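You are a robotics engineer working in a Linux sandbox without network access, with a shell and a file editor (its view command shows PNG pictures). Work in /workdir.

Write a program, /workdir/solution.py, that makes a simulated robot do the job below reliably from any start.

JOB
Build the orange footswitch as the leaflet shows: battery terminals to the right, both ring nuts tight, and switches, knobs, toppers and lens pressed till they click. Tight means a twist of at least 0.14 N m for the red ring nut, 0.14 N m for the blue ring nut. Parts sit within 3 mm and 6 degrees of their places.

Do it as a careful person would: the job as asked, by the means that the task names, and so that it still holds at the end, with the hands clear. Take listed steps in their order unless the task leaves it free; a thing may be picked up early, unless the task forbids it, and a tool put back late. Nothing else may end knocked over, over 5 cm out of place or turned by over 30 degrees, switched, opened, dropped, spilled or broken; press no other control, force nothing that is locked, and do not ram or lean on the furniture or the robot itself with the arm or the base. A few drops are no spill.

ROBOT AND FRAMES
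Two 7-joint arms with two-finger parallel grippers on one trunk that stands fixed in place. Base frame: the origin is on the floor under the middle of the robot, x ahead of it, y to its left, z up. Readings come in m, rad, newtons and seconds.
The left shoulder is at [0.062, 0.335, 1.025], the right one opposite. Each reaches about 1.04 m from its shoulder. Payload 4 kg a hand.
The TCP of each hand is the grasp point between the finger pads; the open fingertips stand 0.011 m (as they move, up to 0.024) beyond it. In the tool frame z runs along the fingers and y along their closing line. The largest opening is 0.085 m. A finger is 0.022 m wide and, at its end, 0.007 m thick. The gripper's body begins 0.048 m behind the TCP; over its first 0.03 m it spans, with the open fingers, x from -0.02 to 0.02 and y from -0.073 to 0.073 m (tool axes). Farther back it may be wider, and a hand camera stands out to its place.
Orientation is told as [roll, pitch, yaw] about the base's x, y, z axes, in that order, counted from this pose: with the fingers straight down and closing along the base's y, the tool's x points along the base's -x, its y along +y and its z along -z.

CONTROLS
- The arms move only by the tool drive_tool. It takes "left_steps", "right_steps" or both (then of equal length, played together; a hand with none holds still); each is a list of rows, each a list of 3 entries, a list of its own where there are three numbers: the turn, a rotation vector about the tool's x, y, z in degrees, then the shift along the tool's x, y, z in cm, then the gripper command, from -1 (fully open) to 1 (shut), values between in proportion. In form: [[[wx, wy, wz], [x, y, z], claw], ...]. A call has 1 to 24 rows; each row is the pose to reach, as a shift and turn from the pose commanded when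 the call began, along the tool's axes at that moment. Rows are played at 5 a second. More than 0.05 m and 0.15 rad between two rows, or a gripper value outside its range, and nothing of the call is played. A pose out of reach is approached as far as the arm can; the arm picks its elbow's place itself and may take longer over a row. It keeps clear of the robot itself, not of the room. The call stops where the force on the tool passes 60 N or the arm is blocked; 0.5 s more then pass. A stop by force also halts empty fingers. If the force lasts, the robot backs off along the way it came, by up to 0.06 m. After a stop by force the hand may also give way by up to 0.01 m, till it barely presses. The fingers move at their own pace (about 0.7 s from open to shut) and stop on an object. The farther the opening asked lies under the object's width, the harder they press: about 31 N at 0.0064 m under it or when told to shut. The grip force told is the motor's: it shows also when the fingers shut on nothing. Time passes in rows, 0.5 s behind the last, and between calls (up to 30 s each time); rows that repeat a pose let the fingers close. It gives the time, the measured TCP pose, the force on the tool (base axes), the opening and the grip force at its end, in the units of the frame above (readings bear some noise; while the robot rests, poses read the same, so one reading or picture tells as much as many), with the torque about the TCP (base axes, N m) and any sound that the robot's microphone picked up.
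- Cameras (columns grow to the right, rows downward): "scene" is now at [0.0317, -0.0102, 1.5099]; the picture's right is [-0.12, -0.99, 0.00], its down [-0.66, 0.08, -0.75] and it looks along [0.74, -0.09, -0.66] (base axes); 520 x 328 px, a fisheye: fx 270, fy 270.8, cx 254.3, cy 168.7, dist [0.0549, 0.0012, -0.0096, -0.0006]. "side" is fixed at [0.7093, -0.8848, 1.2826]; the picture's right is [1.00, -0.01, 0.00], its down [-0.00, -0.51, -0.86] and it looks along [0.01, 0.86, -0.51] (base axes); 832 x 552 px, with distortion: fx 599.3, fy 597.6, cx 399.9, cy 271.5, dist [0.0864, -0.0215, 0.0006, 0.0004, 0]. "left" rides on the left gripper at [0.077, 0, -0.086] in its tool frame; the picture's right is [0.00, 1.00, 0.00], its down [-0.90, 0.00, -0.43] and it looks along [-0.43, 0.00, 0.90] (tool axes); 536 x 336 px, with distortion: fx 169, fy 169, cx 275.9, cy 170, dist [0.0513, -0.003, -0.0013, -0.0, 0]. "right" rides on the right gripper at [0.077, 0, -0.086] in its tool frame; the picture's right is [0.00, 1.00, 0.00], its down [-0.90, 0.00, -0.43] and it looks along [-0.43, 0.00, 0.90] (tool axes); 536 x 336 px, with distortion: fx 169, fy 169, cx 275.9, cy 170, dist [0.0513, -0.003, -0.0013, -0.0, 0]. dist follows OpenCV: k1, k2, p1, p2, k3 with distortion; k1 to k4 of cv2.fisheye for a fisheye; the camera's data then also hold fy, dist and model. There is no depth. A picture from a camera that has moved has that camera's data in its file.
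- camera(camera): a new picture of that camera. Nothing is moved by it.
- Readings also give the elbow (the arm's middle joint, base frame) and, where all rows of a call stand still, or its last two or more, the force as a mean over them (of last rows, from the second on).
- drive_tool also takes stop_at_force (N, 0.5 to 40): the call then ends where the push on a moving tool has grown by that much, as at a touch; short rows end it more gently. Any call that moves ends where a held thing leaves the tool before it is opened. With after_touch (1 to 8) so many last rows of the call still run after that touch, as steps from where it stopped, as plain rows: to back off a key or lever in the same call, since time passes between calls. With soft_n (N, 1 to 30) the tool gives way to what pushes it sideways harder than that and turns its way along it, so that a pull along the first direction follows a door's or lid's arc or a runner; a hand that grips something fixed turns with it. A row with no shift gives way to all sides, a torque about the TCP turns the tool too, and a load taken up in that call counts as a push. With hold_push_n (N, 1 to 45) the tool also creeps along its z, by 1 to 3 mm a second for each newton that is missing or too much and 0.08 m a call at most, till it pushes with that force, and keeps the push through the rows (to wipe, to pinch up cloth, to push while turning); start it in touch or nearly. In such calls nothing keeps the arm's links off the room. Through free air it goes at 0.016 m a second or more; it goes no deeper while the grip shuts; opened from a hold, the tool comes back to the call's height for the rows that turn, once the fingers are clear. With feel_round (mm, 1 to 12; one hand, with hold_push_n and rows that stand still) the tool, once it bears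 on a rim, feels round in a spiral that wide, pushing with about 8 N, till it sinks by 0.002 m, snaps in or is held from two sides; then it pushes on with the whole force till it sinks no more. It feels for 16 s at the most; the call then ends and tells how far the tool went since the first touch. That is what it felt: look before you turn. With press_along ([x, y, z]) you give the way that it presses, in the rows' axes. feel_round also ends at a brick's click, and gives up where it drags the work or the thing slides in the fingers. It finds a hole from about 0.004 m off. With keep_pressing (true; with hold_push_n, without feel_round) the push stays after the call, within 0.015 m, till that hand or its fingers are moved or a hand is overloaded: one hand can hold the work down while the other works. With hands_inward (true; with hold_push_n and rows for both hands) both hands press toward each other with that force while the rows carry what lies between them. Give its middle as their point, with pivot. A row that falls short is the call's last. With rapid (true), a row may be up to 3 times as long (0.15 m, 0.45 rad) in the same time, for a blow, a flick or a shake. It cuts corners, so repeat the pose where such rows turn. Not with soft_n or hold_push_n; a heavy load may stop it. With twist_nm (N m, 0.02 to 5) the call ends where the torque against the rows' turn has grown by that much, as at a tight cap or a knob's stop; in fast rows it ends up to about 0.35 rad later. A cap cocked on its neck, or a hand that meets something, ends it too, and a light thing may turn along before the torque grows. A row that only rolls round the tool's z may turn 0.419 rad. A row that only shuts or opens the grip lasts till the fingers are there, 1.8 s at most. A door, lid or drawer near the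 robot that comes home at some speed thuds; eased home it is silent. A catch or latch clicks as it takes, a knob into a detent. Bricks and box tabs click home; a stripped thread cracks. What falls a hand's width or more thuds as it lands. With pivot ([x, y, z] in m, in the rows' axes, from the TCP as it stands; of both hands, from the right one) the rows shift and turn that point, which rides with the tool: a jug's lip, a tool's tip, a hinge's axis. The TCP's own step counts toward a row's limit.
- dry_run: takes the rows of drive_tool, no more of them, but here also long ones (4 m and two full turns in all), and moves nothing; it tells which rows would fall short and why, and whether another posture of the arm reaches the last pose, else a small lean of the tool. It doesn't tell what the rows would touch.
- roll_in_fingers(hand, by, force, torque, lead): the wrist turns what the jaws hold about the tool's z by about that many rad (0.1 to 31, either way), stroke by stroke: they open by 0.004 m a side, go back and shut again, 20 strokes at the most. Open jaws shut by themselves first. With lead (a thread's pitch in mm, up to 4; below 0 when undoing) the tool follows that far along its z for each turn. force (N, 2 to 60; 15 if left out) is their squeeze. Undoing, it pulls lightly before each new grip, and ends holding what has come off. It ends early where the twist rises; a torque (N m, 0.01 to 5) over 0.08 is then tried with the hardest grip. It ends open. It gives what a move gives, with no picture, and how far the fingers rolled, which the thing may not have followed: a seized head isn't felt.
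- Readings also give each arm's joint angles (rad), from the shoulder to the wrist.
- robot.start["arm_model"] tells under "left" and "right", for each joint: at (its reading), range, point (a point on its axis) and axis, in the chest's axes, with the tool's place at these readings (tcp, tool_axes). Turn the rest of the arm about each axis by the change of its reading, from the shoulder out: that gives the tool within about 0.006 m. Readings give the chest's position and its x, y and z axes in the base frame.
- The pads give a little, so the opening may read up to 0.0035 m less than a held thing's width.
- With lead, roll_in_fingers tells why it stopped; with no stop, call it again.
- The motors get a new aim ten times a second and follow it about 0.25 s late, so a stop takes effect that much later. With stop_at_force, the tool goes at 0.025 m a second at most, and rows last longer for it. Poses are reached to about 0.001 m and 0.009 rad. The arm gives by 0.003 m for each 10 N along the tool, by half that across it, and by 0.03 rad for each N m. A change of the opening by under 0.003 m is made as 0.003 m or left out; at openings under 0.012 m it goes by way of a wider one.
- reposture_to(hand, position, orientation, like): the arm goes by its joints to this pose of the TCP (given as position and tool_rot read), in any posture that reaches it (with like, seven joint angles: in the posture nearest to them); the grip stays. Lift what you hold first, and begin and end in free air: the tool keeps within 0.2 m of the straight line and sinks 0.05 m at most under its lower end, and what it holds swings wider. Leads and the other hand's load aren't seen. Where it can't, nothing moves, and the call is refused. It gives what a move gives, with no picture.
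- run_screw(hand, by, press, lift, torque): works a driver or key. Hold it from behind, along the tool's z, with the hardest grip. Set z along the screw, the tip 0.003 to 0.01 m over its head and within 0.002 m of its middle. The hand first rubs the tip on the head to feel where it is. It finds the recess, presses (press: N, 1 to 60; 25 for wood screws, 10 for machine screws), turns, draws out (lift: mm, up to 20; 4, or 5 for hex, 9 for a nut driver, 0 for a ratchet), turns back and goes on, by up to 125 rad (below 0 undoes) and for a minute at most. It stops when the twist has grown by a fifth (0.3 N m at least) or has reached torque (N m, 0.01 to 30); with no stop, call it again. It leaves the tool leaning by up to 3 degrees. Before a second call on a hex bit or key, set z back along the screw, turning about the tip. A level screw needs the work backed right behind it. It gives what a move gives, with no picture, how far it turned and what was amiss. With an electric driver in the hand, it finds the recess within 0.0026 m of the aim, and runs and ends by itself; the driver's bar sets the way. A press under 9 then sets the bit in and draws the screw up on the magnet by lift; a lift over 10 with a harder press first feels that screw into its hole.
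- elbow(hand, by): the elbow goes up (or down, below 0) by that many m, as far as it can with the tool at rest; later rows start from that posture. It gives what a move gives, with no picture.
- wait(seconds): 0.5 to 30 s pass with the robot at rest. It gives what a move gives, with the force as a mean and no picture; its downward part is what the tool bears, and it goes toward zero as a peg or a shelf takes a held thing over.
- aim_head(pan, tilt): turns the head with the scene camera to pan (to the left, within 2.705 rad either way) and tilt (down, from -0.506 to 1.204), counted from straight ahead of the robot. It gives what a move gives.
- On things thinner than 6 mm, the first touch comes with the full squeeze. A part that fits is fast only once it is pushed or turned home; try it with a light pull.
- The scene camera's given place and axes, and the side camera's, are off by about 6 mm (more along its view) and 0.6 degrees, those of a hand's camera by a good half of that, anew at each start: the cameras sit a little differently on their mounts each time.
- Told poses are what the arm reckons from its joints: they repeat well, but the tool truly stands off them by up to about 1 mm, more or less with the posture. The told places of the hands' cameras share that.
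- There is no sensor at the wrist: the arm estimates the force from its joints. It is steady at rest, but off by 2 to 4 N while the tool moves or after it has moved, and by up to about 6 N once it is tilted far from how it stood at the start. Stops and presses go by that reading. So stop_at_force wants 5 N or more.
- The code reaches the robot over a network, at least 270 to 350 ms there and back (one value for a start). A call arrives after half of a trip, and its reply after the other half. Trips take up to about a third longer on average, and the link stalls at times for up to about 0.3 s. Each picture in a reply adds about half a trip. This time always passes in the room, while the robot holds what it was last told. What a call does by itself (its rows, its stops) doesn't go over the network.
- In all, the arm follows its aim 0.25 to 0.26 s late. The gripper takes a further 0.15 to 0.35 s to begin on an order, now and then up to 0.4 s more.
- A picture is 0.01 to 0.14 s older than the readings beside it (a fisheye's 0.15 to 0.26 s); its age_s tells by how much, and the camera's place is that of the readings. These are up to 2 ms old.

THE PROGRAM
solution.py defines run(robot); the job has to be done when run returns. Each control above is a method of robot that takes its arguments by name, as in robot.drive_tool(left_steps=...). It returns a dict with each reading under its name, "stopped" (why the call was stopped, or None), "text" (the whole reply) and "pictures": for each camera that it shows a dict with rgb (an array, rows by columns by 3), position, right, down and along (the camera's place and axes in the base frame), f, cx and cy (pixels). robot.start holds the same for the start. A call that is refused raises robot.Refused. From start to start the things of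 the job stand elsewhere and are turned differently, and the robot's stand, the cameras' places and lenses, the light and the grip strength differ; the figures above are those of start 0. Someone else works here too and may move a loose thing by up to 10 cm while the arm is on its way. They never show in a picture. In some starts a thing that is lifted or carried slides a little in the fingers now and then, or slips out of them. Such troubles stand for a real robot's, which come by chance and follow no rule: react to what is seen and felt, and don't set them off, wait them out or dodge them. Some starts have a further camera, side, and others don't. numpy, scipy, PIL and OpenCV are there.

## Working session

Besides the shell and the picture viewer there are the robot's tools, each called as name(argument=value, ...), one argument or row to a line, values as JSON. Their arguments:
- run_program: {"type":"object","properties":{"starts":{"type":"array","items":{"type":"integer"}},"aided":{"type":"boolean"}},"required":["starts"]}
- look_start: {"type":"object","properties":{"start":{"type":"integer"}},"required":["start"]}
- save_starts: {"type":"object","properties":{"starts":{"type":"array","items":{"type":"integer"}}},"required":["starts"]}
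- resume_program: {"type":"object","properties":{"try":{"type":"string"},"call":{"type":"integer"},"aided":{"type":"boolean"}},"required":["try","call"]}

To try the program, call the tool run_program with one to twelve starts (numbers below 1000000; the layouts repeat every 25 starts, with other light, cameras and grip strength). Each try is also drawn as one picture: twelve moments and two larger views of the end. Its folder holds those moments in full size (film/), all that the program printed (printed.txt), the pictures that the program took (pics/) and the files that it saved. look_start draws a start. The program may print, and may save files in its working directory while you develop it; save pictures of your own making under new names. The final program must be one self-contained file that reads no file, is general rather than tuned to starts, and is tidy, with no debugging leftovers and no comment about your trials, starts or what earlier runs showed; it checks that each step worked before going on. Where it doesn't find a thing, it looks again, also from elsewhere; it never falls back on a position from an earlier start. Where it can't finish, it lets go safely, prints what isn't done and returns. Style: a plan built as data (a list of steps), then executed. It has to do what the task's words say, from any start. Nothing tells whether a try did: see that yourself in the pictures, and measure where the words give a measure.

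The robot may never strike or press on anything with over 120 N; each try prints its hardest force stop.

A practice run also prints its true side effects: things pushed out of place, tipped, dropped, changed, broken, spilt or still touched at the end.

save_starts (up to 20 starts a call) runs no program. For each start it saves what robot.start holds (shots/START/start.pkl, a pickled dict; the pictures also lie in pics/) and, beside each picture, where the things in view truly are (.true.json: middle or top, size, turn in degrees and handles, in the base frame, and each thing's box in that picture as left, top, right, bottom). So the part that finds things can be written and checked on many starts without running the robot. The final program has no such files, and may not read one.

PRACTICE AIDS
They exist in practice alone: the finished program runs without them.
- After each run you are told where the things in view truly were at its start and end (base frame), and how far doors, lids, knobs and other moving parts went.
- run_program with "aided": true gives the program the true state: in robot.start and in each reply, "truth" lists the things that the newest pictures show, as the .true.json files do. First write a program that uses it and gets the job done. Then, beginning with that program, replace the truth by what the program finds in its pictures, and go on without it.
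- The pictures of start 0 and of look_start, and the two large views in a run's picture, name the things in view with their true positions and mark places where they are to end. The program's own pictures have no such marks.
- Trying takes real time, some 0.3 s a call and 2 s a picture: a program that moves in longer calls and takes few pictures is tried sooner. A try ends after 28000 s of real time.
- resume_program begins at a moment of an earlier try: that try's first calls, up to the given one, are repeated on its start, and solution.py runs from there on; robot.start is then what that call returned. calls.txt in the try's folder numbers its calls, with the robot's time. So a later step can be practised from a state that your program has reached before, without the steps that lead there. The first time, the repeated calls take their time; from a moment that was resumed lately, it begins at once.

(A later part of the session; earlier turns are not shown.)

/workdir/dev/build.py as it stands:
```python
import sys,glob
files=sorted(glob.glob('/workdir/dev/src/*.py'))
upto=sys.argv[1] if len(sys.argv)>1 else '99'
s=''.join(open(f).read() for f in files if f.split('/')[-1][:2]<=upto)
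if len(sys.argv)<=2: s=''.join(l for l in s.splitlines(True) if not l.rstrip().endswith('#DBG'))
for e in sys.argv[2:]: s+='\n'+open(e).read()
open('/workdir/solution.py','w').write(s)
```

run_program(
  starts=[45,70,95,145,47,97,197,172,28],
  aided=true,
)

```text
start 45: the program ran to its end; ended at 338 s after 147 calls; force stops 0; side effects: none; picture: runs/031_start45/film.png
truly, at the start (base frame, m): green battery middle [0.845, 0.303, 0.758], turned 89.0 degrees; nylon washer middle [0.786, -0.24, 0.766], turned -90.0 degrees; nylon washer middle [0.786, -0.32, 0.766], turned -90.0 degrees; circuit card middle [0.681, 0.16, 0.781], turned -90.0 degrees; orange cover middle [0.837, 0.012, 0.775], turned 116.0 degrees; red stomp switch middle [0.793, 0.361, 0.759], turned 147.0 degrees; red ring nut middle [0.721, -0.24, 0.761], turned -90.0 degrees; red switch topper middle [0.507, -0.246, 0.751], turned -28.0 degrees; blue stomp switch middle [0.641, 0.348, 0.767], turned 108.0 degrees; blue ring nut middle [0.73, -0.291, 0.761], turned -139.0 degrees; blue switch topper middle [0.691, -0.373, 0.763], turned 92.0 degrees; fluted knob middle [0.79, -0.396, 0.766], turned 148.0 degrees; fluted knob middle [0.707, -0.421, 0.766], turned 72.0 degrees; fluted knob middle [0.62, -0.389, 0.766], turned -54.0 degrees; yellow lens middle [0.531, -0.34, 0.751], turned -102.0 degrees; footswitch plate middle [0.696, -0.05, 0.772], turned -90.0 degrees
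truly, at the end (base frame, m): green battery middle [0.696, -0.051, 0.769], turned -90.0 degrees; nylon washer middle [0.786, -0.24, 0.766], turned -90.0 degrees; nylon washer middle [0.786, -0.32, 0.766], turned -90.0 degrees; circuit card middle [0.681, 0.16, 0.781], turned -90.0 degrees; orange cover middle [0.837, 0.012, 0.775], turned 116.0 degrees; red stomp switch middle [0.793, 0.362, 0.759], turned 147.0 degrees; red ring nut middle [0.721, -0.24, 0.761], turned -90.0 degrees; red switch topper middle [0.507, -0.246, 0.751], turned -28.0 degrees; blue stomp switch middle [0.641, 0.348, 0.767], turned 108.0 degrees; blue ring nut middle [0.73, -0.291, 0.761], turned -139.0 degrees; blue switch topper middle [0.691, -0.373, 0.763], turned 92.0 degrees; fluted knob middle [0.79, -0.396, 0.766], turned 148.0 degrees; fluted knob middle [0.707, -0.421, 0.766], turned 72.0 degrees; fluted knob middle [0.62, -0.389, 0.766], turned -54.0 degrees; yellow lens middle [0.531, -0.34, 0.751], turned -102.0 degrees; teal t-shirt middle [0.684, 0.491, 0.789], its own corners (two of the hem, then the upper outer ends) [[0.692, 0.398, 0.748], [0.665, 0.502, 0.747], [0.813, 0.411, 0.757], [0.624, 0.422, 0.746]], the middle of its top edge [0.716, 0.602, 0.75], 12% lying open
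done

start 70: the program ran to its end; ended at 321 s after 144 calls; force stops 0; side effects: none; picture: runs/031_start70/film.png
truly, at the start (base frame, m): green battery middle [0.845, 0.303, 0.758], turned 89.0 degrees; nylon washer middle [0.786, -0.24, 0.766], turned -90.0 degrees; nylon washer middle [0.786, -0.32, 0.766], turned -90.0 degrees; circuit card middle [0.681, 0.16, 0.781], turned -90.0 degrees; orange cover middle [0.837, 0.012, 0.775], turned 116.0 degrees; red stomp switch middle [0.793, 0.362, 0.759], turned 147.0 degrees; red ring nut middle [0.721, -0.24, 0.761], turned -90.0 degrees; red switch topper middle [0.508, -0.246, 0.751], turned -28.0 degrees; blue stomp switch middle [0.64, 0.348, 0.767], turned 108.0 degrees; blue ring nut middle [0.73, -0.291, 0.761], turned -139.0 degrees; blue switch topper middle [0.691, -0.373, 0.763], turned 92.0 degrees; fluted knob middle [0.79, -0.396, 0.766], turned 148.0 degrees; fluted knob middle [0.707, -0.421, 0.766], turned 72.0 degrees; fluted knob middle [0.62, -0.389, 0.766], turned -54.0 degrees; yellow lens middle [0.531, -0.34, 0.751], turned -102.0 degrees; folded teal t-shirt middle [0.707, -0.632, 0.774], turned -89.0 degrees
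truly, at the end (base frame, m): green battery middle [0.696, -0.049, 0.769], turned -90.0 degrees; nylon washer middle [0.786, -0.24, 0.766], turned -90.0 degrees; nylon washer middle [0.786, -0.32, 0.766], turned -90.0 degrees; circuit card middle [0.681, 0.16, 0.781], turned -90.0 degrees; orange cover middle [0.837, 0.012, 0.775], turned 116.0 degrees; red stomp switch middle [0.793, 0.362, 0.759], turned 147.0 degrees; red ring nut middle [0.721, -0.24, 0.761], turned -90.0 degrees; red switch topper middle [0.508, -0.246, 0.751], turned -28.0 degrees; blue stomp switch middle [0.64, 0.348, 0.767], turned 108.0 degrees; blue ring nut middle [0.73, -0.291, 0.761], turned -139.0 degrees; blue switch topper middle [0.691, -0.373, 0.763], turned 92.0 degrees; fluted knob middle [0.79, -0.396, 0.766], turned 148.0 degrees; fluted knob middle [0.707, -0.421, 0.766], turned 72.0 degrees; fluted knob middle [0.62, -0.389, 0.766], turned -54.0 degrees; yellow lens middle [0.531, -0.34, 0.751], turned -102.0 degrees; teal t-shirt middle [0.683, 0.492, 0.789], its own corners (two of the hem, then the upper outer ends) [[0.692, 0.398, 0.748], [0.664, 0.502, 0.747], [0.812, 0.411, 0.757], [0.624, 0.423, 0.746]], the middle of its top edge [0.716, 0.602, 0.75], 12% lying open
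done

start 95: the program ran to its end; ended at 307 s after 138 calls; force stops 0; side effects: none; picture: runs/031_start95/film.png
truly, at the start (base frame, m): green battery middle [0.845, 0.303, 0.758], turned 89.0 degrees; nylon washer middle [0.786, -0.24, 0.766], turned -90.0 degrees; nylon washer middle [0.786, -0.32, 0.766], turned -90.0 degrees; circuit card middle [0.681, 0.16, 0.781], turned -90.0 degrees; orange cover middle [0.837, 0.012, 0.775], turned 116.0 degrees; red stomp switch middle [0.793, 0.361, 0.759], turned 147.0 degrees; red ring nut middle [0.721, -0.24, 0.761], turned -90.0 degrees; red switch topper middle [0.507, -0.246, 0.751], turned -28.0 degrees; blue stomp switch middle [0.641, 0.348, 0.767], turned 108.0 degrees; blue ring nut middle [0.73, -0.291, 0.761], turned -139.0 degrees; blue switch topper middle [0.691, -0.373, 0.763], turned 92.0 degrees; fluted knob middle [0.79, -0.396, 0.766], turned 148.0 degrees; fluted knob middle [0.707, -0.421, 0.766], turned 72.0 degrees; fluted knob middle [0.62, -0.389, 0.766], turned -54.0 degrees; yellow lens middle [0.531, -0.34, 0.751], turned -102.0 degrees; footswitch plate middle [0.696, -0.05, 0.772], turned -90.0 degrees
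truly, at the end (base frame, m): green battery middle [0.696, -0.05, 0.769], turned -90.0 degrees; nylon washer middle [0.786, -0.24, 0.766], turned -90.0 degrees; nylon washer middle [0.786, -0.32, 0.766], turned -90.0 degrees; circuit card middle [0.681, 0.16, 0.781], turned -90.0 degrees; orange cover middle [0.837, 0.012, 0.775], turned 116.0 degrees; red stomp switch middle [0.793, 0.361, 0.759], turned 147.0 degrees; red ring nut middle [0.721, -0.24, 0.761], turned -90.0 degrees; red switch topper middle [0.507, -0.246, 0.751], turned -28.0 degrees; blue stomp switch middle [0.641, 0.348, 0.767], turned 108.0 degrees; blue ring nut middle [0.73, -0.291, 0.761], turned -139.0 degrees; blue switch topper middle [0.691, -0.373, 0.763], turned 92.0 degrees; fluted knob middle [0.79, -0.396, 0.766], turned 148.0 degrees; fluted knob middle [0.707, -0.421, 0.766], turned 72.0 degrees; fluted knob middle [0.62, -0.389, 0.766], turned -54.0 degrees; yellow lens middle [0.531, -0.34, 0.751], turned -102.0 degrees; teal t-shirt middle [0.684, 0.491, 0.789], its own corners (two of the hem, then the upper outer ends) [[0.692, 0.398, 0.748], [0.665, 0.502, 0.747], [0.813, 0.411, 0.757], [0.624, 0.422, 0.746]], the middle of its top edge [0.716, 0.602, 0.75], 12% lying open
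done

start 145: the program ran to its end; ended at 308 s after 143 calls; force stops 0; side effects: none; picture: runs/031_start145/film.png
truly, at the start (base frame, m): green battery middle [0.845, 0.303, 0.758], turned 89.0 degrees; nylon washer middle [0.786, -0.24, 0.766], turned -90.0 degrees; nylon washer middle [0.786, -0.32, 0.766], turned -90.0 degrees; circuit card middle [0.681, 0.16, 0.781], turned -90.0 degrees; orange cover middle [0.837, 0.012, 0.775], turned 116.0 degrees; red stomp switch middle [0.793, 0.361, 0.759], turned 147.0 degrees; red ring nut middle [0.721, -0.24, 0.761], turned -90.0 degrees; red switch topper middle [0.507, -0.246, 0.751], turned -28.0 degrees; blue stomp switch middle [0.641, 0.348, 0.767], turned 108.0 degrees; blue ring nut middle [0.73, -0.291, 0.761], turned -139.0 degrees; blue switch topper middle [0.691, -0.373, 0.763], turned 92.0 degrees; fluted knob middle [0.79, -0.396, 0.766], turned 148.0 degrees; fluted knob middle [0.707, -0.421, 0.766], turned 72.0 degrees; fluted knob middle [0.62, -0.389, 0.766], turned -54.0 degrees; yellow lens middle [0.531, -0.34, 0.751], turned -102.0 degrees; footswitch plate middle [0.696, -0.05, 0.772], turned -90.0 degrees
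truly, at the end (base frame, m): green battery middle [0.696, -0.05, 0.769], turned -90.0 degrees; nylon washer middle [0.786, -0.24, 0.766], turned -90.0 degrees; nylon washer middle [0.786, -0.32, 0.766], turned -90.0 degrees; circuit card middle [0.681, 0.16, 0.781], turned -90.0 degrees; orange cover middle [0.837, 0.012, 0.775], turned 116.0 degrees; red stomp switch middle [0.793, 0.361, 0.759], turned 147.0 degrees; red ring nut middle [0.721, -0.24, 0.761], turned -90.0 degrees; red switch topper middle [0.507, -0.246, 0.751], turned -28.0 degrees; blue stomp switch middle [0.641, 0.348, 0.767], turned 108.0 degrees; blue ring nut middle [0.73, -0.291, 0.761], turned -139.0 degrees; blue switch topper middle [0.691, -0.373, 0.763], turned 92.0 degrees; fluted knob middle [0.79, -0.396, 0.766], turned 148.0 degrees; fluted knob middle [0.707, -0.421, 0.766], turned 72.0 degrees; fluted knob middle [0.62, -0.389, 0.766], turned -54.0 degrees; yellow lens middle [0.531, -0.34, 0.751], turned -102.0 degrees; teal t-shirt middle [0.684, 0.491, 0.789], its own corners (two of the hem, then the upper outer ends) [[0.692, 0.398, 0.748], [0.665, 0.502, 0.747], [0.813, 0.411, 0.757], [0.624, 0.422, 0.746]], the middle of its top edge [0.716, 0.602, 0.75], 12% lying open
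done

start 47: the program ran to its end; ended at 353 s after 167 calls; force stops 0; side effects: none; picture: runs/031_start47/film.png
truly, at the start (base frame, m): green battery middle [0.815, 0.301, 0.765], turned -11.0 degrees; nylon washer middle [0.786, -0.24, 0.766], turned -90.0 degrees; nylon washer middle [0.786, -0.32, 0.766], turned -90.0 degrees; circuit card middle [0.681, 0.16, 0.781], turned -90.0 degrees; orange cover middle [0.847, 0.173, 0.772], turned 92.0 degrees; red stomp switch middle [0.739, 0.338, 0.767], turned 31.0 degrees; red ring nut middle [0.677, -0.193, 0.761], turned 31.0 degrees; red switch topper middle [0.563, -0.276, 0.763], turned -171.0 degrees; blue stomp switch middle [0.6, 0.36, 0.761], turned 161.0 degrees; blue ring nut middle [0.604, -0.318, 0.761], turned 127.0 degrees; blue switch topper middle [0.505, -0.348, 0.751], turned -3.0 degrees; fluted knob middle [0.778, -0.36, 0.766], turned 33.0 degrees; fluted knob middle [0.726, -0.36, 0.766], turned -80.0 degrees; fluted knob middle [0.66, -0.368, 0.766], turned 43.0 degrees; yellow lens middle [0.516, -0.377, 0.752], turned -170.0 degrees; folded teal t-shirt middle [0.707, -0.633, 0.774], turned -89.0 degrees
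truly, at the end (base frame, m): green battery middle [0.815, 0.301, 0.765], turned -11.0 degrees; nylon washer middle [0.786, -0.24, 0.766], turned -90.0 degrees; nylon washer middle [0.786, -0.32, 0.766], turned -90.0 degrees; circuit card middle [0.681, 0.16, 0.781], turned -90.0 degrees; orange cover middle [0.847, 0.173, 0.772], turned 92.0 degrees; red stomp switch middle [0.739, 0.338, 0.767], turned 31.0 degrees; red ring nut middle [0.677, -0.193, 0.761], turned 31.0 degrees; red switch topper middle [0.563, -0.276, 0.763], turned -171.0 degrees; blue stomp switch middle [0.6, 0.36, 0.761], turned 161.0 degrees; blue ring nut middle [0.604, -0.318, 0.761], turned 127.0 degrees; blue switch topper middle [0.505, -0.348, 0.751], turned -3.0 degrees; fluted knob middle [0.778, -0.36, 0.766], turned 33.0 degrees; fluted knob middle [0.726, -0.36, 0.766], turned -80.0 degrees; fluted knob middle [0.66, -0.368, 0.766], turned 43.0 degrees; yellow lens middle [0.607, -0.235, 0.763], turned 170.0 degrees; teal t-shirt middle [0.684, 0.491, 0.789], its own corners (two of the hem, then the upper outer ends) [[0.692, 0.398, 0.748], [0.665, 0.502, 0.747], [0.813, 0.411, 0.757], [0.624, 0.422, 0.746]], the middle of its top edge [0.716, 0.602, 0.75], 12% lying open
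done

start 97: the program ran to its end; ended at 404 s after 181 calls; force stops 0; side effects: none; picture: runs/031_start97/film.png
truly, at the start (base frame, m): green battery middle [0.815, 0.301, 0.765], turned -11.0 degrees; nylon washer middle [0.786, -0.24, 0.766], turned -90.0 degrees; nylon washer middle [0.786, -0.32, 0.766], turned -90.0 degrees; circuit card middle [0.681, 0.16, 0.781], turned -90.0 degrees; orange cover middle [0.847, 0.173, 0.772], turned 92.0 degrees; red stomp switch middle [0.739, 0.338, 0.767], turned 31.0 degrees; red ring nut middle [0.677, -0.193, 0.761], turned 31.0 degrees; red switch topper middle [0.563, -0.276, 0.763], turned -171.0 degrees; blue stomp switch middle [0.6, 0.36, 0.761], turned 161.0 degrees; blue ring nut middle [0.604, -0.318, 0.761], turned 127.0 degrees; blue switch topper middle [0.505, -0.348, 0.751], turned -3.0 degrees; fluted knob middle [0.778, -0.36, 0.766], turned 33.0 degrees; fluted knob middle [0.726, -0.36, 0.766], turned -80.0 degrees; fluted knob middle [0.66, -0.368, 0.766], turned 43.0 degrees; yellow lens middle [0.516, -0.377, 0.752], turned -170.0 degrees; footswitch plate middle [0.696, -0.05, 0.772], turned -90.0 degrees
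truly, at the end (base frame, m): green battery middle [0.815, 0.301, 0.765], turned -11.0 degrees; nylon washer middle [0.786, -0.24, 0.766], turned -90.0 degrees; nylon washer middle [0.786, -0.32, 0.766], turned -90.0 degrees; circuit card middle [0.681, 0.16, 0.781], turned -90.0 degrees; orange cover middle [0.847, 0.173, 0.772], turned 92.0 degrees; red stomp switch middle [0.739, 0.338, 0.767], turned 31.0 degrees; red ring nut middle [0.677, -0.193, 0.761], turned 31.0 degrees; red switch topper middle [0.563, -0.276, 0.763], turned -171.0 degrees; blue stomp switch middle [0.6, 0.36, 0.761], turned 161.0 degrees; blue ring nut middle [0.604, -0.318, 0.761], turned 127.0 degrees; blue switch topper middle [0.505, -0.348, 0.751], turned -3.0 degrees; fluted knob middle [0.778, -0.36, 0.766], turned 33.0 degrees; fluted knob middle [0.726, -0.36, 0.766], turned -80.0 degrees; fluted knob middle [0.66, -0.368, 0.766], turned 43.0 degrees; yellow lens middle [0.648, -0.251, 0.763], turned -86.0 degrees; teal t-shirt middle [0.684, 0.491, 0.789], its own corners (two of the hem, then the upper outer ends) [[0.692, 0.398, 0.748], [0.665, 0.502, 0.747], [0.813, 0.411, 0.757], [0.624, 0.422, 0.746]], the middle of its top edge [0.716, 0.602, 0.75], 12% lying open
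done

start 197: the program ran to its end; ended at 520 s after 245 calls; force stops 0; side effects: none; picture: runs/031_start197/film.png
truly, at the start (base frame, m): green battery middle [0.815, 0.301, 0.765], turned -11.0 degrees; nylon washer middle [0.786, -0.24, 0.766], turned -90.0 degrees; nylon washer middle [0.786, -0.32, 0.766], turned -90.0 degrees; circuit card middle [0.681, 0.16, 0.781], turned -90.0 degrees; orange cover middle [0.847, 0.173, 0.772], turned 92.0 degrees; red stomp switch middle [0.739, 0.338, 0.767], turned 31.0 degrees; red ring nut middle [0.677, -0.193, 0.761], turned 31.0 degrees; red switch topper middle [0.563, -0.276, 0.763], turned -171.0 degrees; blue stomp switch middle [0.6, 0.36, 0.761], turned 161.0 degrees; blue ring nut middle [0.604, -0.318, 0.761], turned 127.0 degrees; blue switch topper middle [0.505, -0.348, 0.751], turned -3.0 degrees; fluted knob middle [0.778, -0.36, 0.766], turned 33.0 degrees; fluted knob middle [0.726, -0.36, 0.766], turned -80.0 degrees; fluted knob middle [0.66, -0.368, 0.766], turned 43.0 degrees; yellow lens middle [0.516, -0.377, 0.752], turned -170.0 degrees; footswitch plate middle [0.696, -0.05, 0.772], turned -90.0 degrees
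truly, at the end (base frame, m): green battery middle [0.815, 0.301, 0.765], turned -11.0 degrees; nylon washer middle [0.786, -0.24, 0.766], turned -90.0 degrees; nylon washer middle [0.786, -0.32, 0.766], turned -90.0 degrees; circuit card middle [0.681, 0.16, 0.781], turned -90.0 degrees; orange cover middle [0.847, 0.173, 0.772], turned 92.0 degrees; red stomp switch middle [0.739, 0.338, 0.767], turned 31.0 degrees; red ring nut middle [0.677, -0.193, 0.761], turned 31.0 degrees; red switch topper middle [0.563, -0.276, 0.763], turned -171.0 degrees; blue stomp switch middle [0.6, 0.36, 0.761], turned 161.0 degrees; blue ring nut middle [0.604, -0.318, 0.761], turned 127.0 degrees; blue switch topper middle [0.505, -0.348, 0.751], turned -3.0 degrees; fluted knob middle [0.778, -0.36, 0.766], turned 33.0 degrees; fluted knob middle [0.726, -0.36, 0.766], turned -80.0 degrees; fluted knob middle [0.66, -0.368, 0.766], turned 43.0 degrees; yellow lens middle [0.634, -0.246, 0.763], turned -17.0 degrees; teal t-shirt middle [0.684, 0.491, 0.789], its own corners (two of the hem, then the upper outer ends) [[0.692, 0.398, 0.748], [0.665, 0.502, 0.747], [0.813, 0.411, 0.757], [0.624, 0.422, 0.746]], the middle of its top edge [0.716, 0.602, 0.75], 12% lying open
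done

start 172: the program ran to its end; ended at 365 s after 173 calls; force stops 0; side effects: none; picture: runs/031_start172/film.png
truly, at the start (base frame, m): green battery middle [0.815, 0.301, 0.765], turned -11.0 degrees; nylon washer middle [0.786, -0.24, 0.766], turned -90.0 degrees; nylon washer middle [0.786, -0.32, 0.766], turned -90.0 degrees; circuit card middle [0.681, 0.16, 0.781], turned -90.0 degrees; orange cover middle [0.847, 0.173, 0.772], turned 92.0 degrees; red stomp switch middle [0.739, 0.338, 0.767], turned 31.0 degrees; red ring nut middle [0.677, -0.193, 0.761], turned 31.0 degrees; red switch topper middle [0.563, -0.276, 0.763], turned -171.0 degrees; blue stomp switch middle [0.6, 0.36, 0.761], turned 161.0 degrees; blue ring nut middle [0.604, -0.318, 0.761], turned 127.0 degrees; blue switch topper middle [0.505, -0.348, 0.751], turned -3.0 degrees; fluted knob middle [0.778, -0.36, 0.766], turned 33.0 degrees; fluted knob middle [0.726, -0.36, 0.766], turned -80.0 degrees; fluted knob middle [0.66, -0.368, 0.766], turned 43.0 degrees; yellow lens middle [0.516, -0.377, 0.752], turned -170.0 degrees; footswitch plate middle [0.696, -0.05, 0.772], turned -90.0 degrees
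truly, at the end (base frame, m): green battery middle [0.815, 0.301, 0.765], turned -11.0 degrees; nylon washer middle [0.786, -0.24, 0.766], turned -90.0 degrees; nylon washer middle [0.786, -0.32, 0.766], turned -90.0 degrees; circuit card middle [0.681, 0.16, 0.781], turned -90.0 degrees; orange cover middle [0.847, 0.173, 0.772], turned 92.0 degrees; red stomp switch middle [0.739, 0.338, 0.767], turned 31.0 degrees; red ring nut middle [0.677, -0.193, 0.761], turned 31.0 degrees; red switch topper middle [0.658, -0.248, 0.763], turned -168.0 degrees; blue stomp switch middle [0.6, 0.36, 0.761], turned 161.0 degrees; blue ring nut middle [0.604, -0.318, 0.761], turned 127.0 degrees; blue switch topper middle [0.505, -0.347, 0.751], turned -4.0 degrees; fluted knob middle [0.778, -0.36, 0.766], turned 33.0 degrees; fluted knob middle [0.726, -0.36, 0.766], turned -80.0 degrees; fluted knob middle [0.66, -0.368, 0.766], turned 43.0 degrees; yellow lens middle [0.63, -0.279, 0.763], turned -48.0 degrees; teal t-shirt middle [0.684, 0.491, 0.789], its own corners (two of the hem, then the upper outer ends) [[0.692, 0.398, 0.748], [0.665, 0.502, 0.747], [0.813, 0.411, 0.757], [0.624, 0.422, 0.746]], the middle of its top edge [0.716, 0.602, 0.75], 12% lying open
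done

start 28: the program ran to its end; ended at 234 s after 107 calls; force stops 0; side effects: none; picture: runs/031_start28/film.png
truly, at the start (base frame, m): green battery middle [0.759, 0.411, 0.762], turned -64.0 degrees; nylon washer middle [0.786, -0.19, 0.766], turned -90.0 degrees; nylon washer middle [0.786, -0.27, 0.766], turned -90.0 degrees; circuit card middle [0.681, 0.21, 0.781], turned -90.0 degrees; orange cover middle [0.797, 0.144, 0.776], turned -101.0 degrees; red stomp switch middle [0.691, 0.363, 0.767], turned 166.0 degrees; red ring nut middle [0.741, -0.208, 0.761], turned -143.0 degrees; red switch topper middle [0.607, -0.193, 0.763], turned -86.0 degrees; blue stomp switch middle [0.588, 0.327, 0.767], turned 32.0 degrees; blue ring nut middle [0.721, -0.27, 0.761], turned -90.0 degrees; blue switch topper middle [0.62, -0.262, 0.763], turned 128.0 degrees; fluted knob middle [0.779, -0.34, 0.766], turned 148.0 degrees; fluted knob middle [0.723, -0.361, 0.766], turned 30.0 degrees; fluted knob middle [0.686, -0.36, 0.766], turned -90.0 degrees; yellow lens middle [0.646, -0.337, 0.763], turned 25.0 degrees; footswitch plate middle [0.696, 0.0, 0.772], turned -90.0 degrees
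truly, at the end (base frame, m): green battery middle [0.759, 0.411, 0.762], turned -64.0 degrees; nylon washer middle [0.786, -0.19, 0.766], turned -90.0 degrees; nylon washer middle [0.786, -0.27, 0.766], turned -90.0 degrees; circuit card middle [0.681, 0.21, 0.781], turned -90.0 degrees; orange cover middle [0.797, 0.144, 0.776], turned -101.0 degrees; red stomp switch middle [0.691, 0.363, 0.767], turned 166.0 degrees; red ring nut middle [0.741, -0.208, 0.761], turned -143.0 degrees; red switch topper middle [0.607, -0.193, 0.763], turned -86.0 degrees; blue stomp switch middle [0.588, 0.327, 0.767], turned 32.0 degrees; blue ring nut middle [0.721, -0.27, 0.761], turned -90.0 degrees; blue switch topper middle [0.62, -0.262, 0.763], turned 128.0 degrees; fluted knob middle [0.779, -0.34, 0.766], turned 148.0 degrees; fluted knob middle [0.723, -0.361, 0.766], turned 30.0 degrees; fluted knob middle [0.686, -0.36, 0.766], turned -90.0 degrees; yellow lens middle [0.646, -0.337, 0.763], turned 25.0 degrees; teal t-shirt middle [0.674, 0.544, 0.785], its own corners (two of the hem, then the upper outer ends) [[0.691, 0.447, 0.747], [0.665, 0.552, 0.747], [0.816, 0.465, 0.757], [0.624, 0.473, 0.746]], the middle of its top edge [0.716, 0.652, 0.75], 13% lying open
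done
```

```bash
cd /workdir/runs; for s in 45 70 95 145; do echo == $s; grep "^top\|TRUE\|Setback\|wrong\|unwind\|call [0-9]* " 031_start$s/log.txt | cut -c1-120 | tail -8; done; for s in 47 97 197 172 28; do echo == $s; grep "^move\|Setback\|wrong\|unwind\|  call\|BROUGHT\|plan cost" 031_start$s/log.txt | cut -c1-130; done
```

```text
== 45
top 0.07091356 0.015879976
   TRUE green battery [-0.3  0.1  0.2] tilt 90 90.0 yaw -67.0 -67.0 [0.757, 0.783]
   TRUE green battery [-0.1  0.   0.2] tilt 90 90.0 yaw -67.0 -67.2 [0.757, 0.783]
   TRUE green battery [-0.1  0.   0.2] tilt 90 90.0 yaw -67.0 -67.0 [0.757, 0.783]
top -0.00074451836 0.017082699
   TRUE green battery [0.1 0.9 0.4] tilt 0 0.0 yaw 113.0 113.1 [0.757, 0.774]
   TRUE green battery [-0.1 -0.2  0.1] tilt 0 0.0 yaw -90.0 -89.7 [0.761, 0.778]
===== end call 147 clock 337.9 real 498 cpu 48 MB 355
== 70
top 0.07245142 0.0091585405
   TRUE green battery [-0.  -0.5  0.6] tilt 90 90.0 yaw -67.0 -66.8 [0.757, 0.783]
   TRUE green battery [ 0.1 -0.5  0.6] tilt 90 90.0 yaw -67.0 -66.9 [0.757, 0.783]
   TRUE green battery [-0.2 -0.7  0.6] tilt 90 90.0 yaw -67.0 -67.4 [0.757, 0.783]
top 0.010572677 -0.0048128967
   TRUE green battery [-0.3  0.7  0.8] tilt 0 0.0 yaw 113.0 112.8 [0.757, 0.774]
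   TRUE green battery [ 1.2 -1.7  0.5] tilt 0 0.0 yaw -90.0 -89.9 [0.761, 0.778]
===== end call 144 clock 320.5 real 449 cpu 47 MB 354
== 95
top 0.039080635 0.010243776
   TRUE green battery [ 0.1 -0.4  0.2] tilt 90 90.0 yaw -67.0 -66.8 [0.757, 0.783]
   TRUE green battery [-0.  -0.3  0.2] tilt 90 90.0 yaw -67.0 -67.2 [0.757, 0.783]
   TRUE green battery [-0.  -0.4  0.2] tilt 90 90.0 yaw -67.0 -67.2 [0.757, 0.783]
top 0.0034659645 -0.023934016
   TRUE green battery [0.2 0.4 0.5] tilt 0 0.0 yaw 113.0 112.4 [0.757, 0.774]
   TRUE green battery [-0.8  0.3 -0.2] tilt 0 0.0 yaw -90.0 -90.0 [0.761, 0.778]
===== end call 138 clock 307.3 real 454 cpu 47 MB 359
== 145
top 0.029211858 0.0077721667
   TRUE green battery [0.3 0.1 0.2] tilt 90 90.0 yaw -67.0 -66.5 [0.757, 0.783]
   TRUE green battery [ 0.3 -0.1  0.2] tilt 90 90.0 yaw -67.0 -67.0 [0.757, 0.783]
   TRUE green battery [ 0.3 -0.2  0.2] tilt 90 90.0 yaw -67.0 -66.9 [0.757, 0.783]
top -0.0068534724 -0.0009392396
   TRUE green battery [-0.2  0.3  0.5] tilt 0 0.0 yaw 112.0 112.2 [0.757, 0.774]
   TRUE green battery [-0.3 -0.6 -0. ] tilt 0 0.0 yaw -90.0 -89.8 [0.761, 0.778]
===== end call 143 clock 307.4 real 442 cpu 46 MB 349
== 47
plan cost 8.9 41.0 False
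move right (0.519,-0.371,0.773) 63/20/0 False
plan cost 6.0 22.8 False
move right (0.597,-0.195,0.781) 90/60/0 False
plan cost 0.0 0.1 True
move right (0.598,-0.210,0.784) 152/0/0 (0.682,-0.051,0.827) 165/0/0
BROUGHT 0
plan cost 0.0 0.0 True
move right (0.608,-0.251,0.784) 94/0/0 (0.682,-0.051,0.827) 105/0/0
BROUGHT 1
unwind [1.004, 0.972, 1.251, 2.168, 1.225, -0.775, 3.068]
plan cost 0.0 0.0 True
move right (0.611,-0.250,0.784) 81/0/0 (0.682,-0.051,0.827) 90/0/0
BROUGHT 2
== 97
plan cost 8.0 47.7 False
move right (0.513,-0.391,0.775) 223/37/-17 False
plan cost 6.0 22.9 False
move left (0.599,-0.196,0.780) 87/60/0 False
plan cost 0.0 0.0 True
move right (0.599,-0.212,0.784) 208/0/0 (0.682,-0.050,0.827) 225/0/0
BROUGHT 0
plan cost 0.0 0.0 True
move right (0.608,-0.250,0.784) 87/0/0 (0.682,-0.050,0.827) 105/0/0
BROUGHT 1
unwind [0.339, 0.853, 0.353, 1.487, 2.789, -0.864, -1.696]
plan cost 0.0 0.1 True
move right (0.611,-0.251,0.784) 165/0/0 (0.682,-0.050,0.827) 180/0/0
BROUGHT 2
== 197
plan cost 8.7 40.8 False
move right (0.520,-0.371,0.773) 243/-20/0 False
plan cost 6.0 22.9 False
move left (0.598,-0.195,0.781) 91/60/0 False
wrong width 0.0
plan cost 6.2 22.6 False
move left (0.594,-0.124,0.781) 92/60/0 False
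plan cost 0.0 0.0 True
move right (0.599,-0.130,0.784) 227/0/0 (0.682,-0.051,0.827) 225/0/0
BROUGHT 0
plan cost 2.6 33.9 False
move right (0.632,-0.254,0.785) 178/-20/0 False
plan cost 6.1 22.9 False
move left (0.597,-0.193,0.781) 94/60/0 False
plan cost 0.0 0.0 True
move right (0.599,-0.212,0.784) 208/0/0 (0.682,-0.051,0.827) 225/0/0
BROUGHT 1
unwind [0.37, 0.6, 0.195, 2.101, -0.194, -0.136, 0.449]
plan cost 0.0 0.1 True
move right (0.617,-0.253,0.784) 313/0/0 (0.682,-0.051,0.827) 330/0/0
BROUGHT 2
== 172
plan cost 8.7 40.8 False
move right (0.518,-0.372,0.773) 242/-20/0 False
plan cost 6.0 22.9 False
move left (0.598,-0.194,0.780) 91/60/0 False
plan cost 0.0 0.0 True
move right (0.597,-0.213,0.784) 208/0/0 (0.682,-0.051,0.827) 225/0/0
BROUGHT 0
plan cost 0.0 0.0 True
move right (0.608,-0.252,0.784) 85/0/0 (0.682,-0.051,0.827) 105/0/0
BROUGHT 1
plan cost 0.0 0.1 True
move right (0.611,-0.250,0.784) 89/0/0 (0.682,-0.051,0.827) 105/0/0
BROUGHT 2
== 28
```

```bash
cd /workdir/runs; grep -n -B14 -A8 "wrong width" 031_start197/log.txt | cut -c1-140; n=$(grep -n "left_steps=1 .* 0\.0 2[0-9]\." 031_start197/replies.txt | head -1 | cut -d: -f1); sed -n "$((n-5)),$((n+1))p" 031_start197/replies.txt | cut -c1-200; echo; for s in 97 172; do n=$(grep -n "left_steps=1 .* 0\.012[0-9] 2[0-9]\." 031_start$s/replies.txt | head -1 | cut -d: -f1); sed -n "$((n-2)),$((n))p" 031_start$s/replies.txt | cut -c1-200; grep -B3 "^move left" 031_start$s/log.txt | cut -c1-140; done; cd ../dev; python3 nv.py 031_start197 hover lens
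```

```text
20-examine lens 3 0.97 (0.5161,-0.3781,0.7526) up [ 0.89  0.   -0.45] yaw 63
21-   TRUE yellow lens [ 0.2 -1.   0.6] tilt 117 117.0 yaw -170.0 62.9 [0.741, 0.763]
22-plan cost 8.7 40.8 False
23-move right (0.520,-0.371,0.773) 243/-20/0 False
24-hover 0.88 (0.5160,-0.3781,0.7526) up [ 0.89  0.   -0.45] yaw 59 [-0.1  0.1  0. ]
25-grip 12.7 [ 0.  -0.  -0.1] [0.  0.3 0. ]
26-stop (0.598,-0.214,0.785) 270/7/0
27-in hand 0.64 0.66 [-0.8 -0.  -1.5] [-0.  -0.2  0. ] 12.7 [0.95]
28-   truth yellow lens [ 0.5 -0.6  0.9] tilt 91 90.3 yaw -177.0 107.4
29-examine lens 2 0.9 (0.5980,-0.2116,0.7639) up [1. 0. 0.] yaw -89
30-   TRUE yellow lens [ 0.  -1.4  0.9] tilt 87 90.0 yaw 174.0 -89.0 [0.755, 0.772]
31-plan cost 6.0 22.9 False
32-move left (0.598,-0.195,0.781) 91/60/0 False
33-hover 0.9 (0.5976,-0.2117,0.7639) up [1. 0. 0.] yaw -90 [-0.5 -0.1  0. ]
34:wrong width 0.0
35-examine lens 2 0.0 False
36-examine lens 2 0.93 (0.5947,-0.1404,0.7639) up [1. 0. 0.] yaw -88
37-   TRUE yellow lens [ 0.7 -1.3  0.9] tilt 87 90.0 yaw 175.0 -88.1 [0.755, 0.772]
38-plan cost 6.2 22.6 False
39-move left (0.594,-0.124,0.781) 92/60/0 False
40-hover 0.93 (0.5942,-0.1405,0.7639) up [1. 0. 0.] yaw -89 [-0.5 -0.   0. ]
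41-grip 12.7 [ 0.4  0.  -0.2] [ 0.  -0.4  0. ]
42-stop (0.598,-0.114,0.785) 270/-30/0

examine lens 2 0.94 (0.5982,-0.2123,0.7635) up [1. 0. 0.] yaw -93
   TRUE yellow lens [ 0.2 -1.1  0.5] tilt 87 90.0 yaw 171.0 -92.8 [0.755, 0.772]
plan cost 6.0 22.9 False
move left (0.599,-0.196,0.780) 87/60/0 False
78  left_steps=3 |t 186.7 [0.6005, -0.1942, 0.7987] [0.0, 1.051, 1.513] [0.1, 2.0, 1.0] [-0.08, 0.13, 0.19] 0.0249 0.1 [0.4169, 0.1672, 1.177] [0.442, 1.199, 0.026, 1.168, -1.442, 0.972, 2.222]
79  left_steps=4 stop_at_force=10 |t 188.4 [0.6, -0.1942, 0.7799] [0.002, 1.051, 1.513] [-0.5, 1.6, 1.1] [0.06, 0.17, 0.25] 0.0249 0.0 [0.422, 0.1669, 1.1629] [0.438, 1.234, 0.016, 1.157, -1.45, 0.963
80  left_steps=1 |t 189.8 [0.6001, -0.1943, 0.7804] [0.0, 1.042, 1.513] [-0.4, 1.6, 0.7] [-0.03, 0.14, 0.21] 0.0129 22.2 [0.4209, 0.165, 1.1651] [0.442, 1.23, 0.021, 1.157, -1.445, 0.96, 2.241]
examine lens 2 0.91 (0.5982,-0.2108,0.7636) up [1. 0. 0.] yaw -89
   TRUE yellow lens [-0.8 -1.6  0.6] tilt 90 90.0 yaw 179.0 -88.9 [0.754, 0.772]
plan cost 6.0 22.9 False
move left (0.598,-0.194,0.780) 91/60/0 Falsesed: invalid option -- '5'
Usage: sed [OPTION]... {script-only-if-no-other-script} [input-file]...

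  -n, --quiet, --silent
                 suppress automatic printing of pattern space
      --debug
                 annotate program execution
  -e script, --expression=script
                 add the script to the commands to be executed
  -f script-file, --file=script-file
                 add the contents of script-file to the commands to be executed
  --follow-symlinks
                 follow symlinks when processing in place
  -i[SUFFIX], --in-place[=SUFFIX]
                 edit files in place (makes backup if SUFFIX supplied)
  -l N, --line-length=N
                 specify the desired line-wrap length for the 'l' command
  --posix
                 disable all GNU extensions.
  -E, -r, --regexp-extended
                 use extended regular expressions in the script
                 (for portability use POSIX -E).
  -s, --separate
                 consider files as separate rather than as a single,
                 continuous long stream.
      --sandbox
                 operate in sandbox mode (disable e/r/w commands).
  -u, --unbuffered
                 load minimal amounts of data from the input files and flush
                 the output buffers more often
  -z, --null-data
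                 separate lines by NUL characters
      --help     display this help and exit
      --version  output version information and exit

If no -e, --expression, -f, or --file option is given, then the first
non-option argument is taken as the sed script to interpret.  All
remaining arguments are names of input files; if no input files are
specified, then the standard input is read.

GNU sed home page: <https://www.gnu.org/software/sed/>.
General help using GNU software: <https://www.gnu.org/gethelp/>.
sed: invalid option -- '2'
Usage: sed [OPTION]... {script-only-if-no-other-script} [input-file]...

  -n, --quiet, --silent
                 suppress automatic printing of pattern space
      --debug
                 annotate program execution
  -e script, --expression=script
                 add the script to the commands to be executed
  -f script-file, --file=script-file
                 add the contents of script-file to the commands to be executed
  --follow-symlinks
                 follow symlinks when processing in place
  -i[SUFFIX], --in-place[=SUFFIX]
                 edit files in place (makes backup if SUFFIX supplied)
  -l N, --line-length=N
                 specify the desired line-wrap length for the 'l' command
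  --posix
                 disable all GNU extensions.
  -E, -r, --regexp-extended
                 use extended regular expressions in the script
                 (for portability use POSIX -E).
  -s, --separate
                 consider files as separate rather than as a single,
                 continuous long stream.
      --sandbox
                 operate in sandbox mode (disable e/r/w commands).
  -u, --unbuffered
                 load minimal amounts of data from the input files and flush
                 the output buffers more often
  -z, --null-data
                 separate lines by NUL characters
      --help     display this help and exit
      --version  output version information and exit

If no -e, --expression, -f, or --file option is given, then the first
non-option argument is taken as the sed script to interpret.  All
remaining arguments are names of input files; if no input files are
specified, then the standard input is read.

GNU sed home page: <https://www.gnu.org/software/sed/>.
General help using GNU software: <https://www.gnu.org/gethelp/>.
```

View /workdir/dev/a.png

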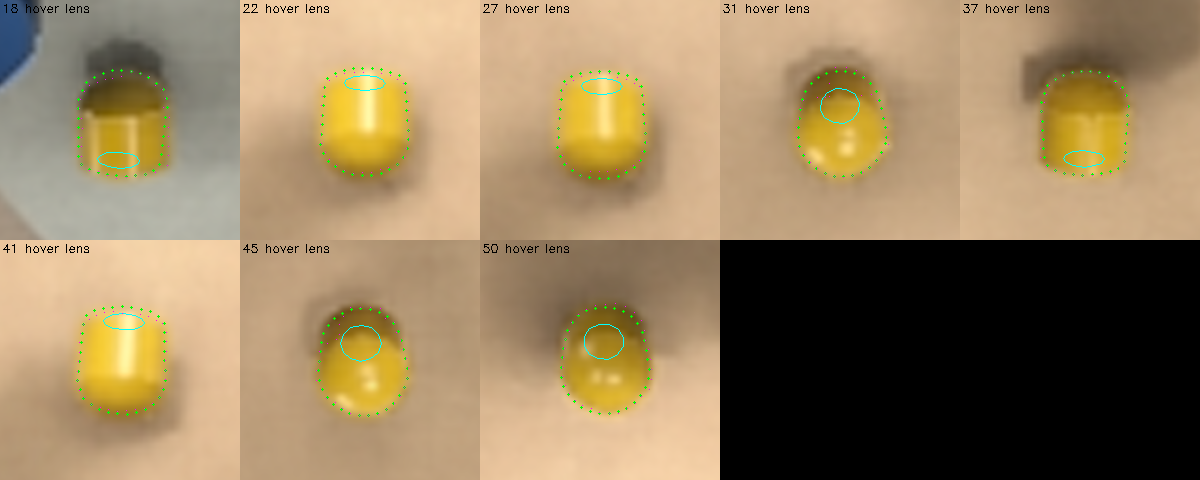

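```bash
cd /workdir/dev; python3 build.py; python3 lint.py; cp ../solution.py old/solution_032.py; cp -r src old/src_v7; wc ../solution.py; grep -n "DBG\|DEBUG\|NOTE(\|TRUE(\|truth\|open(" ../solution.py; grep -n "print(" ../solution.py
```

```text
undefined set()
once []
attrs stored only set()
long []
blank [] [16]
 1959 12143 96818 ../solution.py
1935:                print(f"Setback with the {step.thing.name}: {setback}")
1947:                print(f"Setback while withdrawing: {setback}")
1957:        print("Not done:", ", ".join(f"{step.action} the {step.thing.name}" for step in plan))
1959:        print("The footswitch is built.")
```

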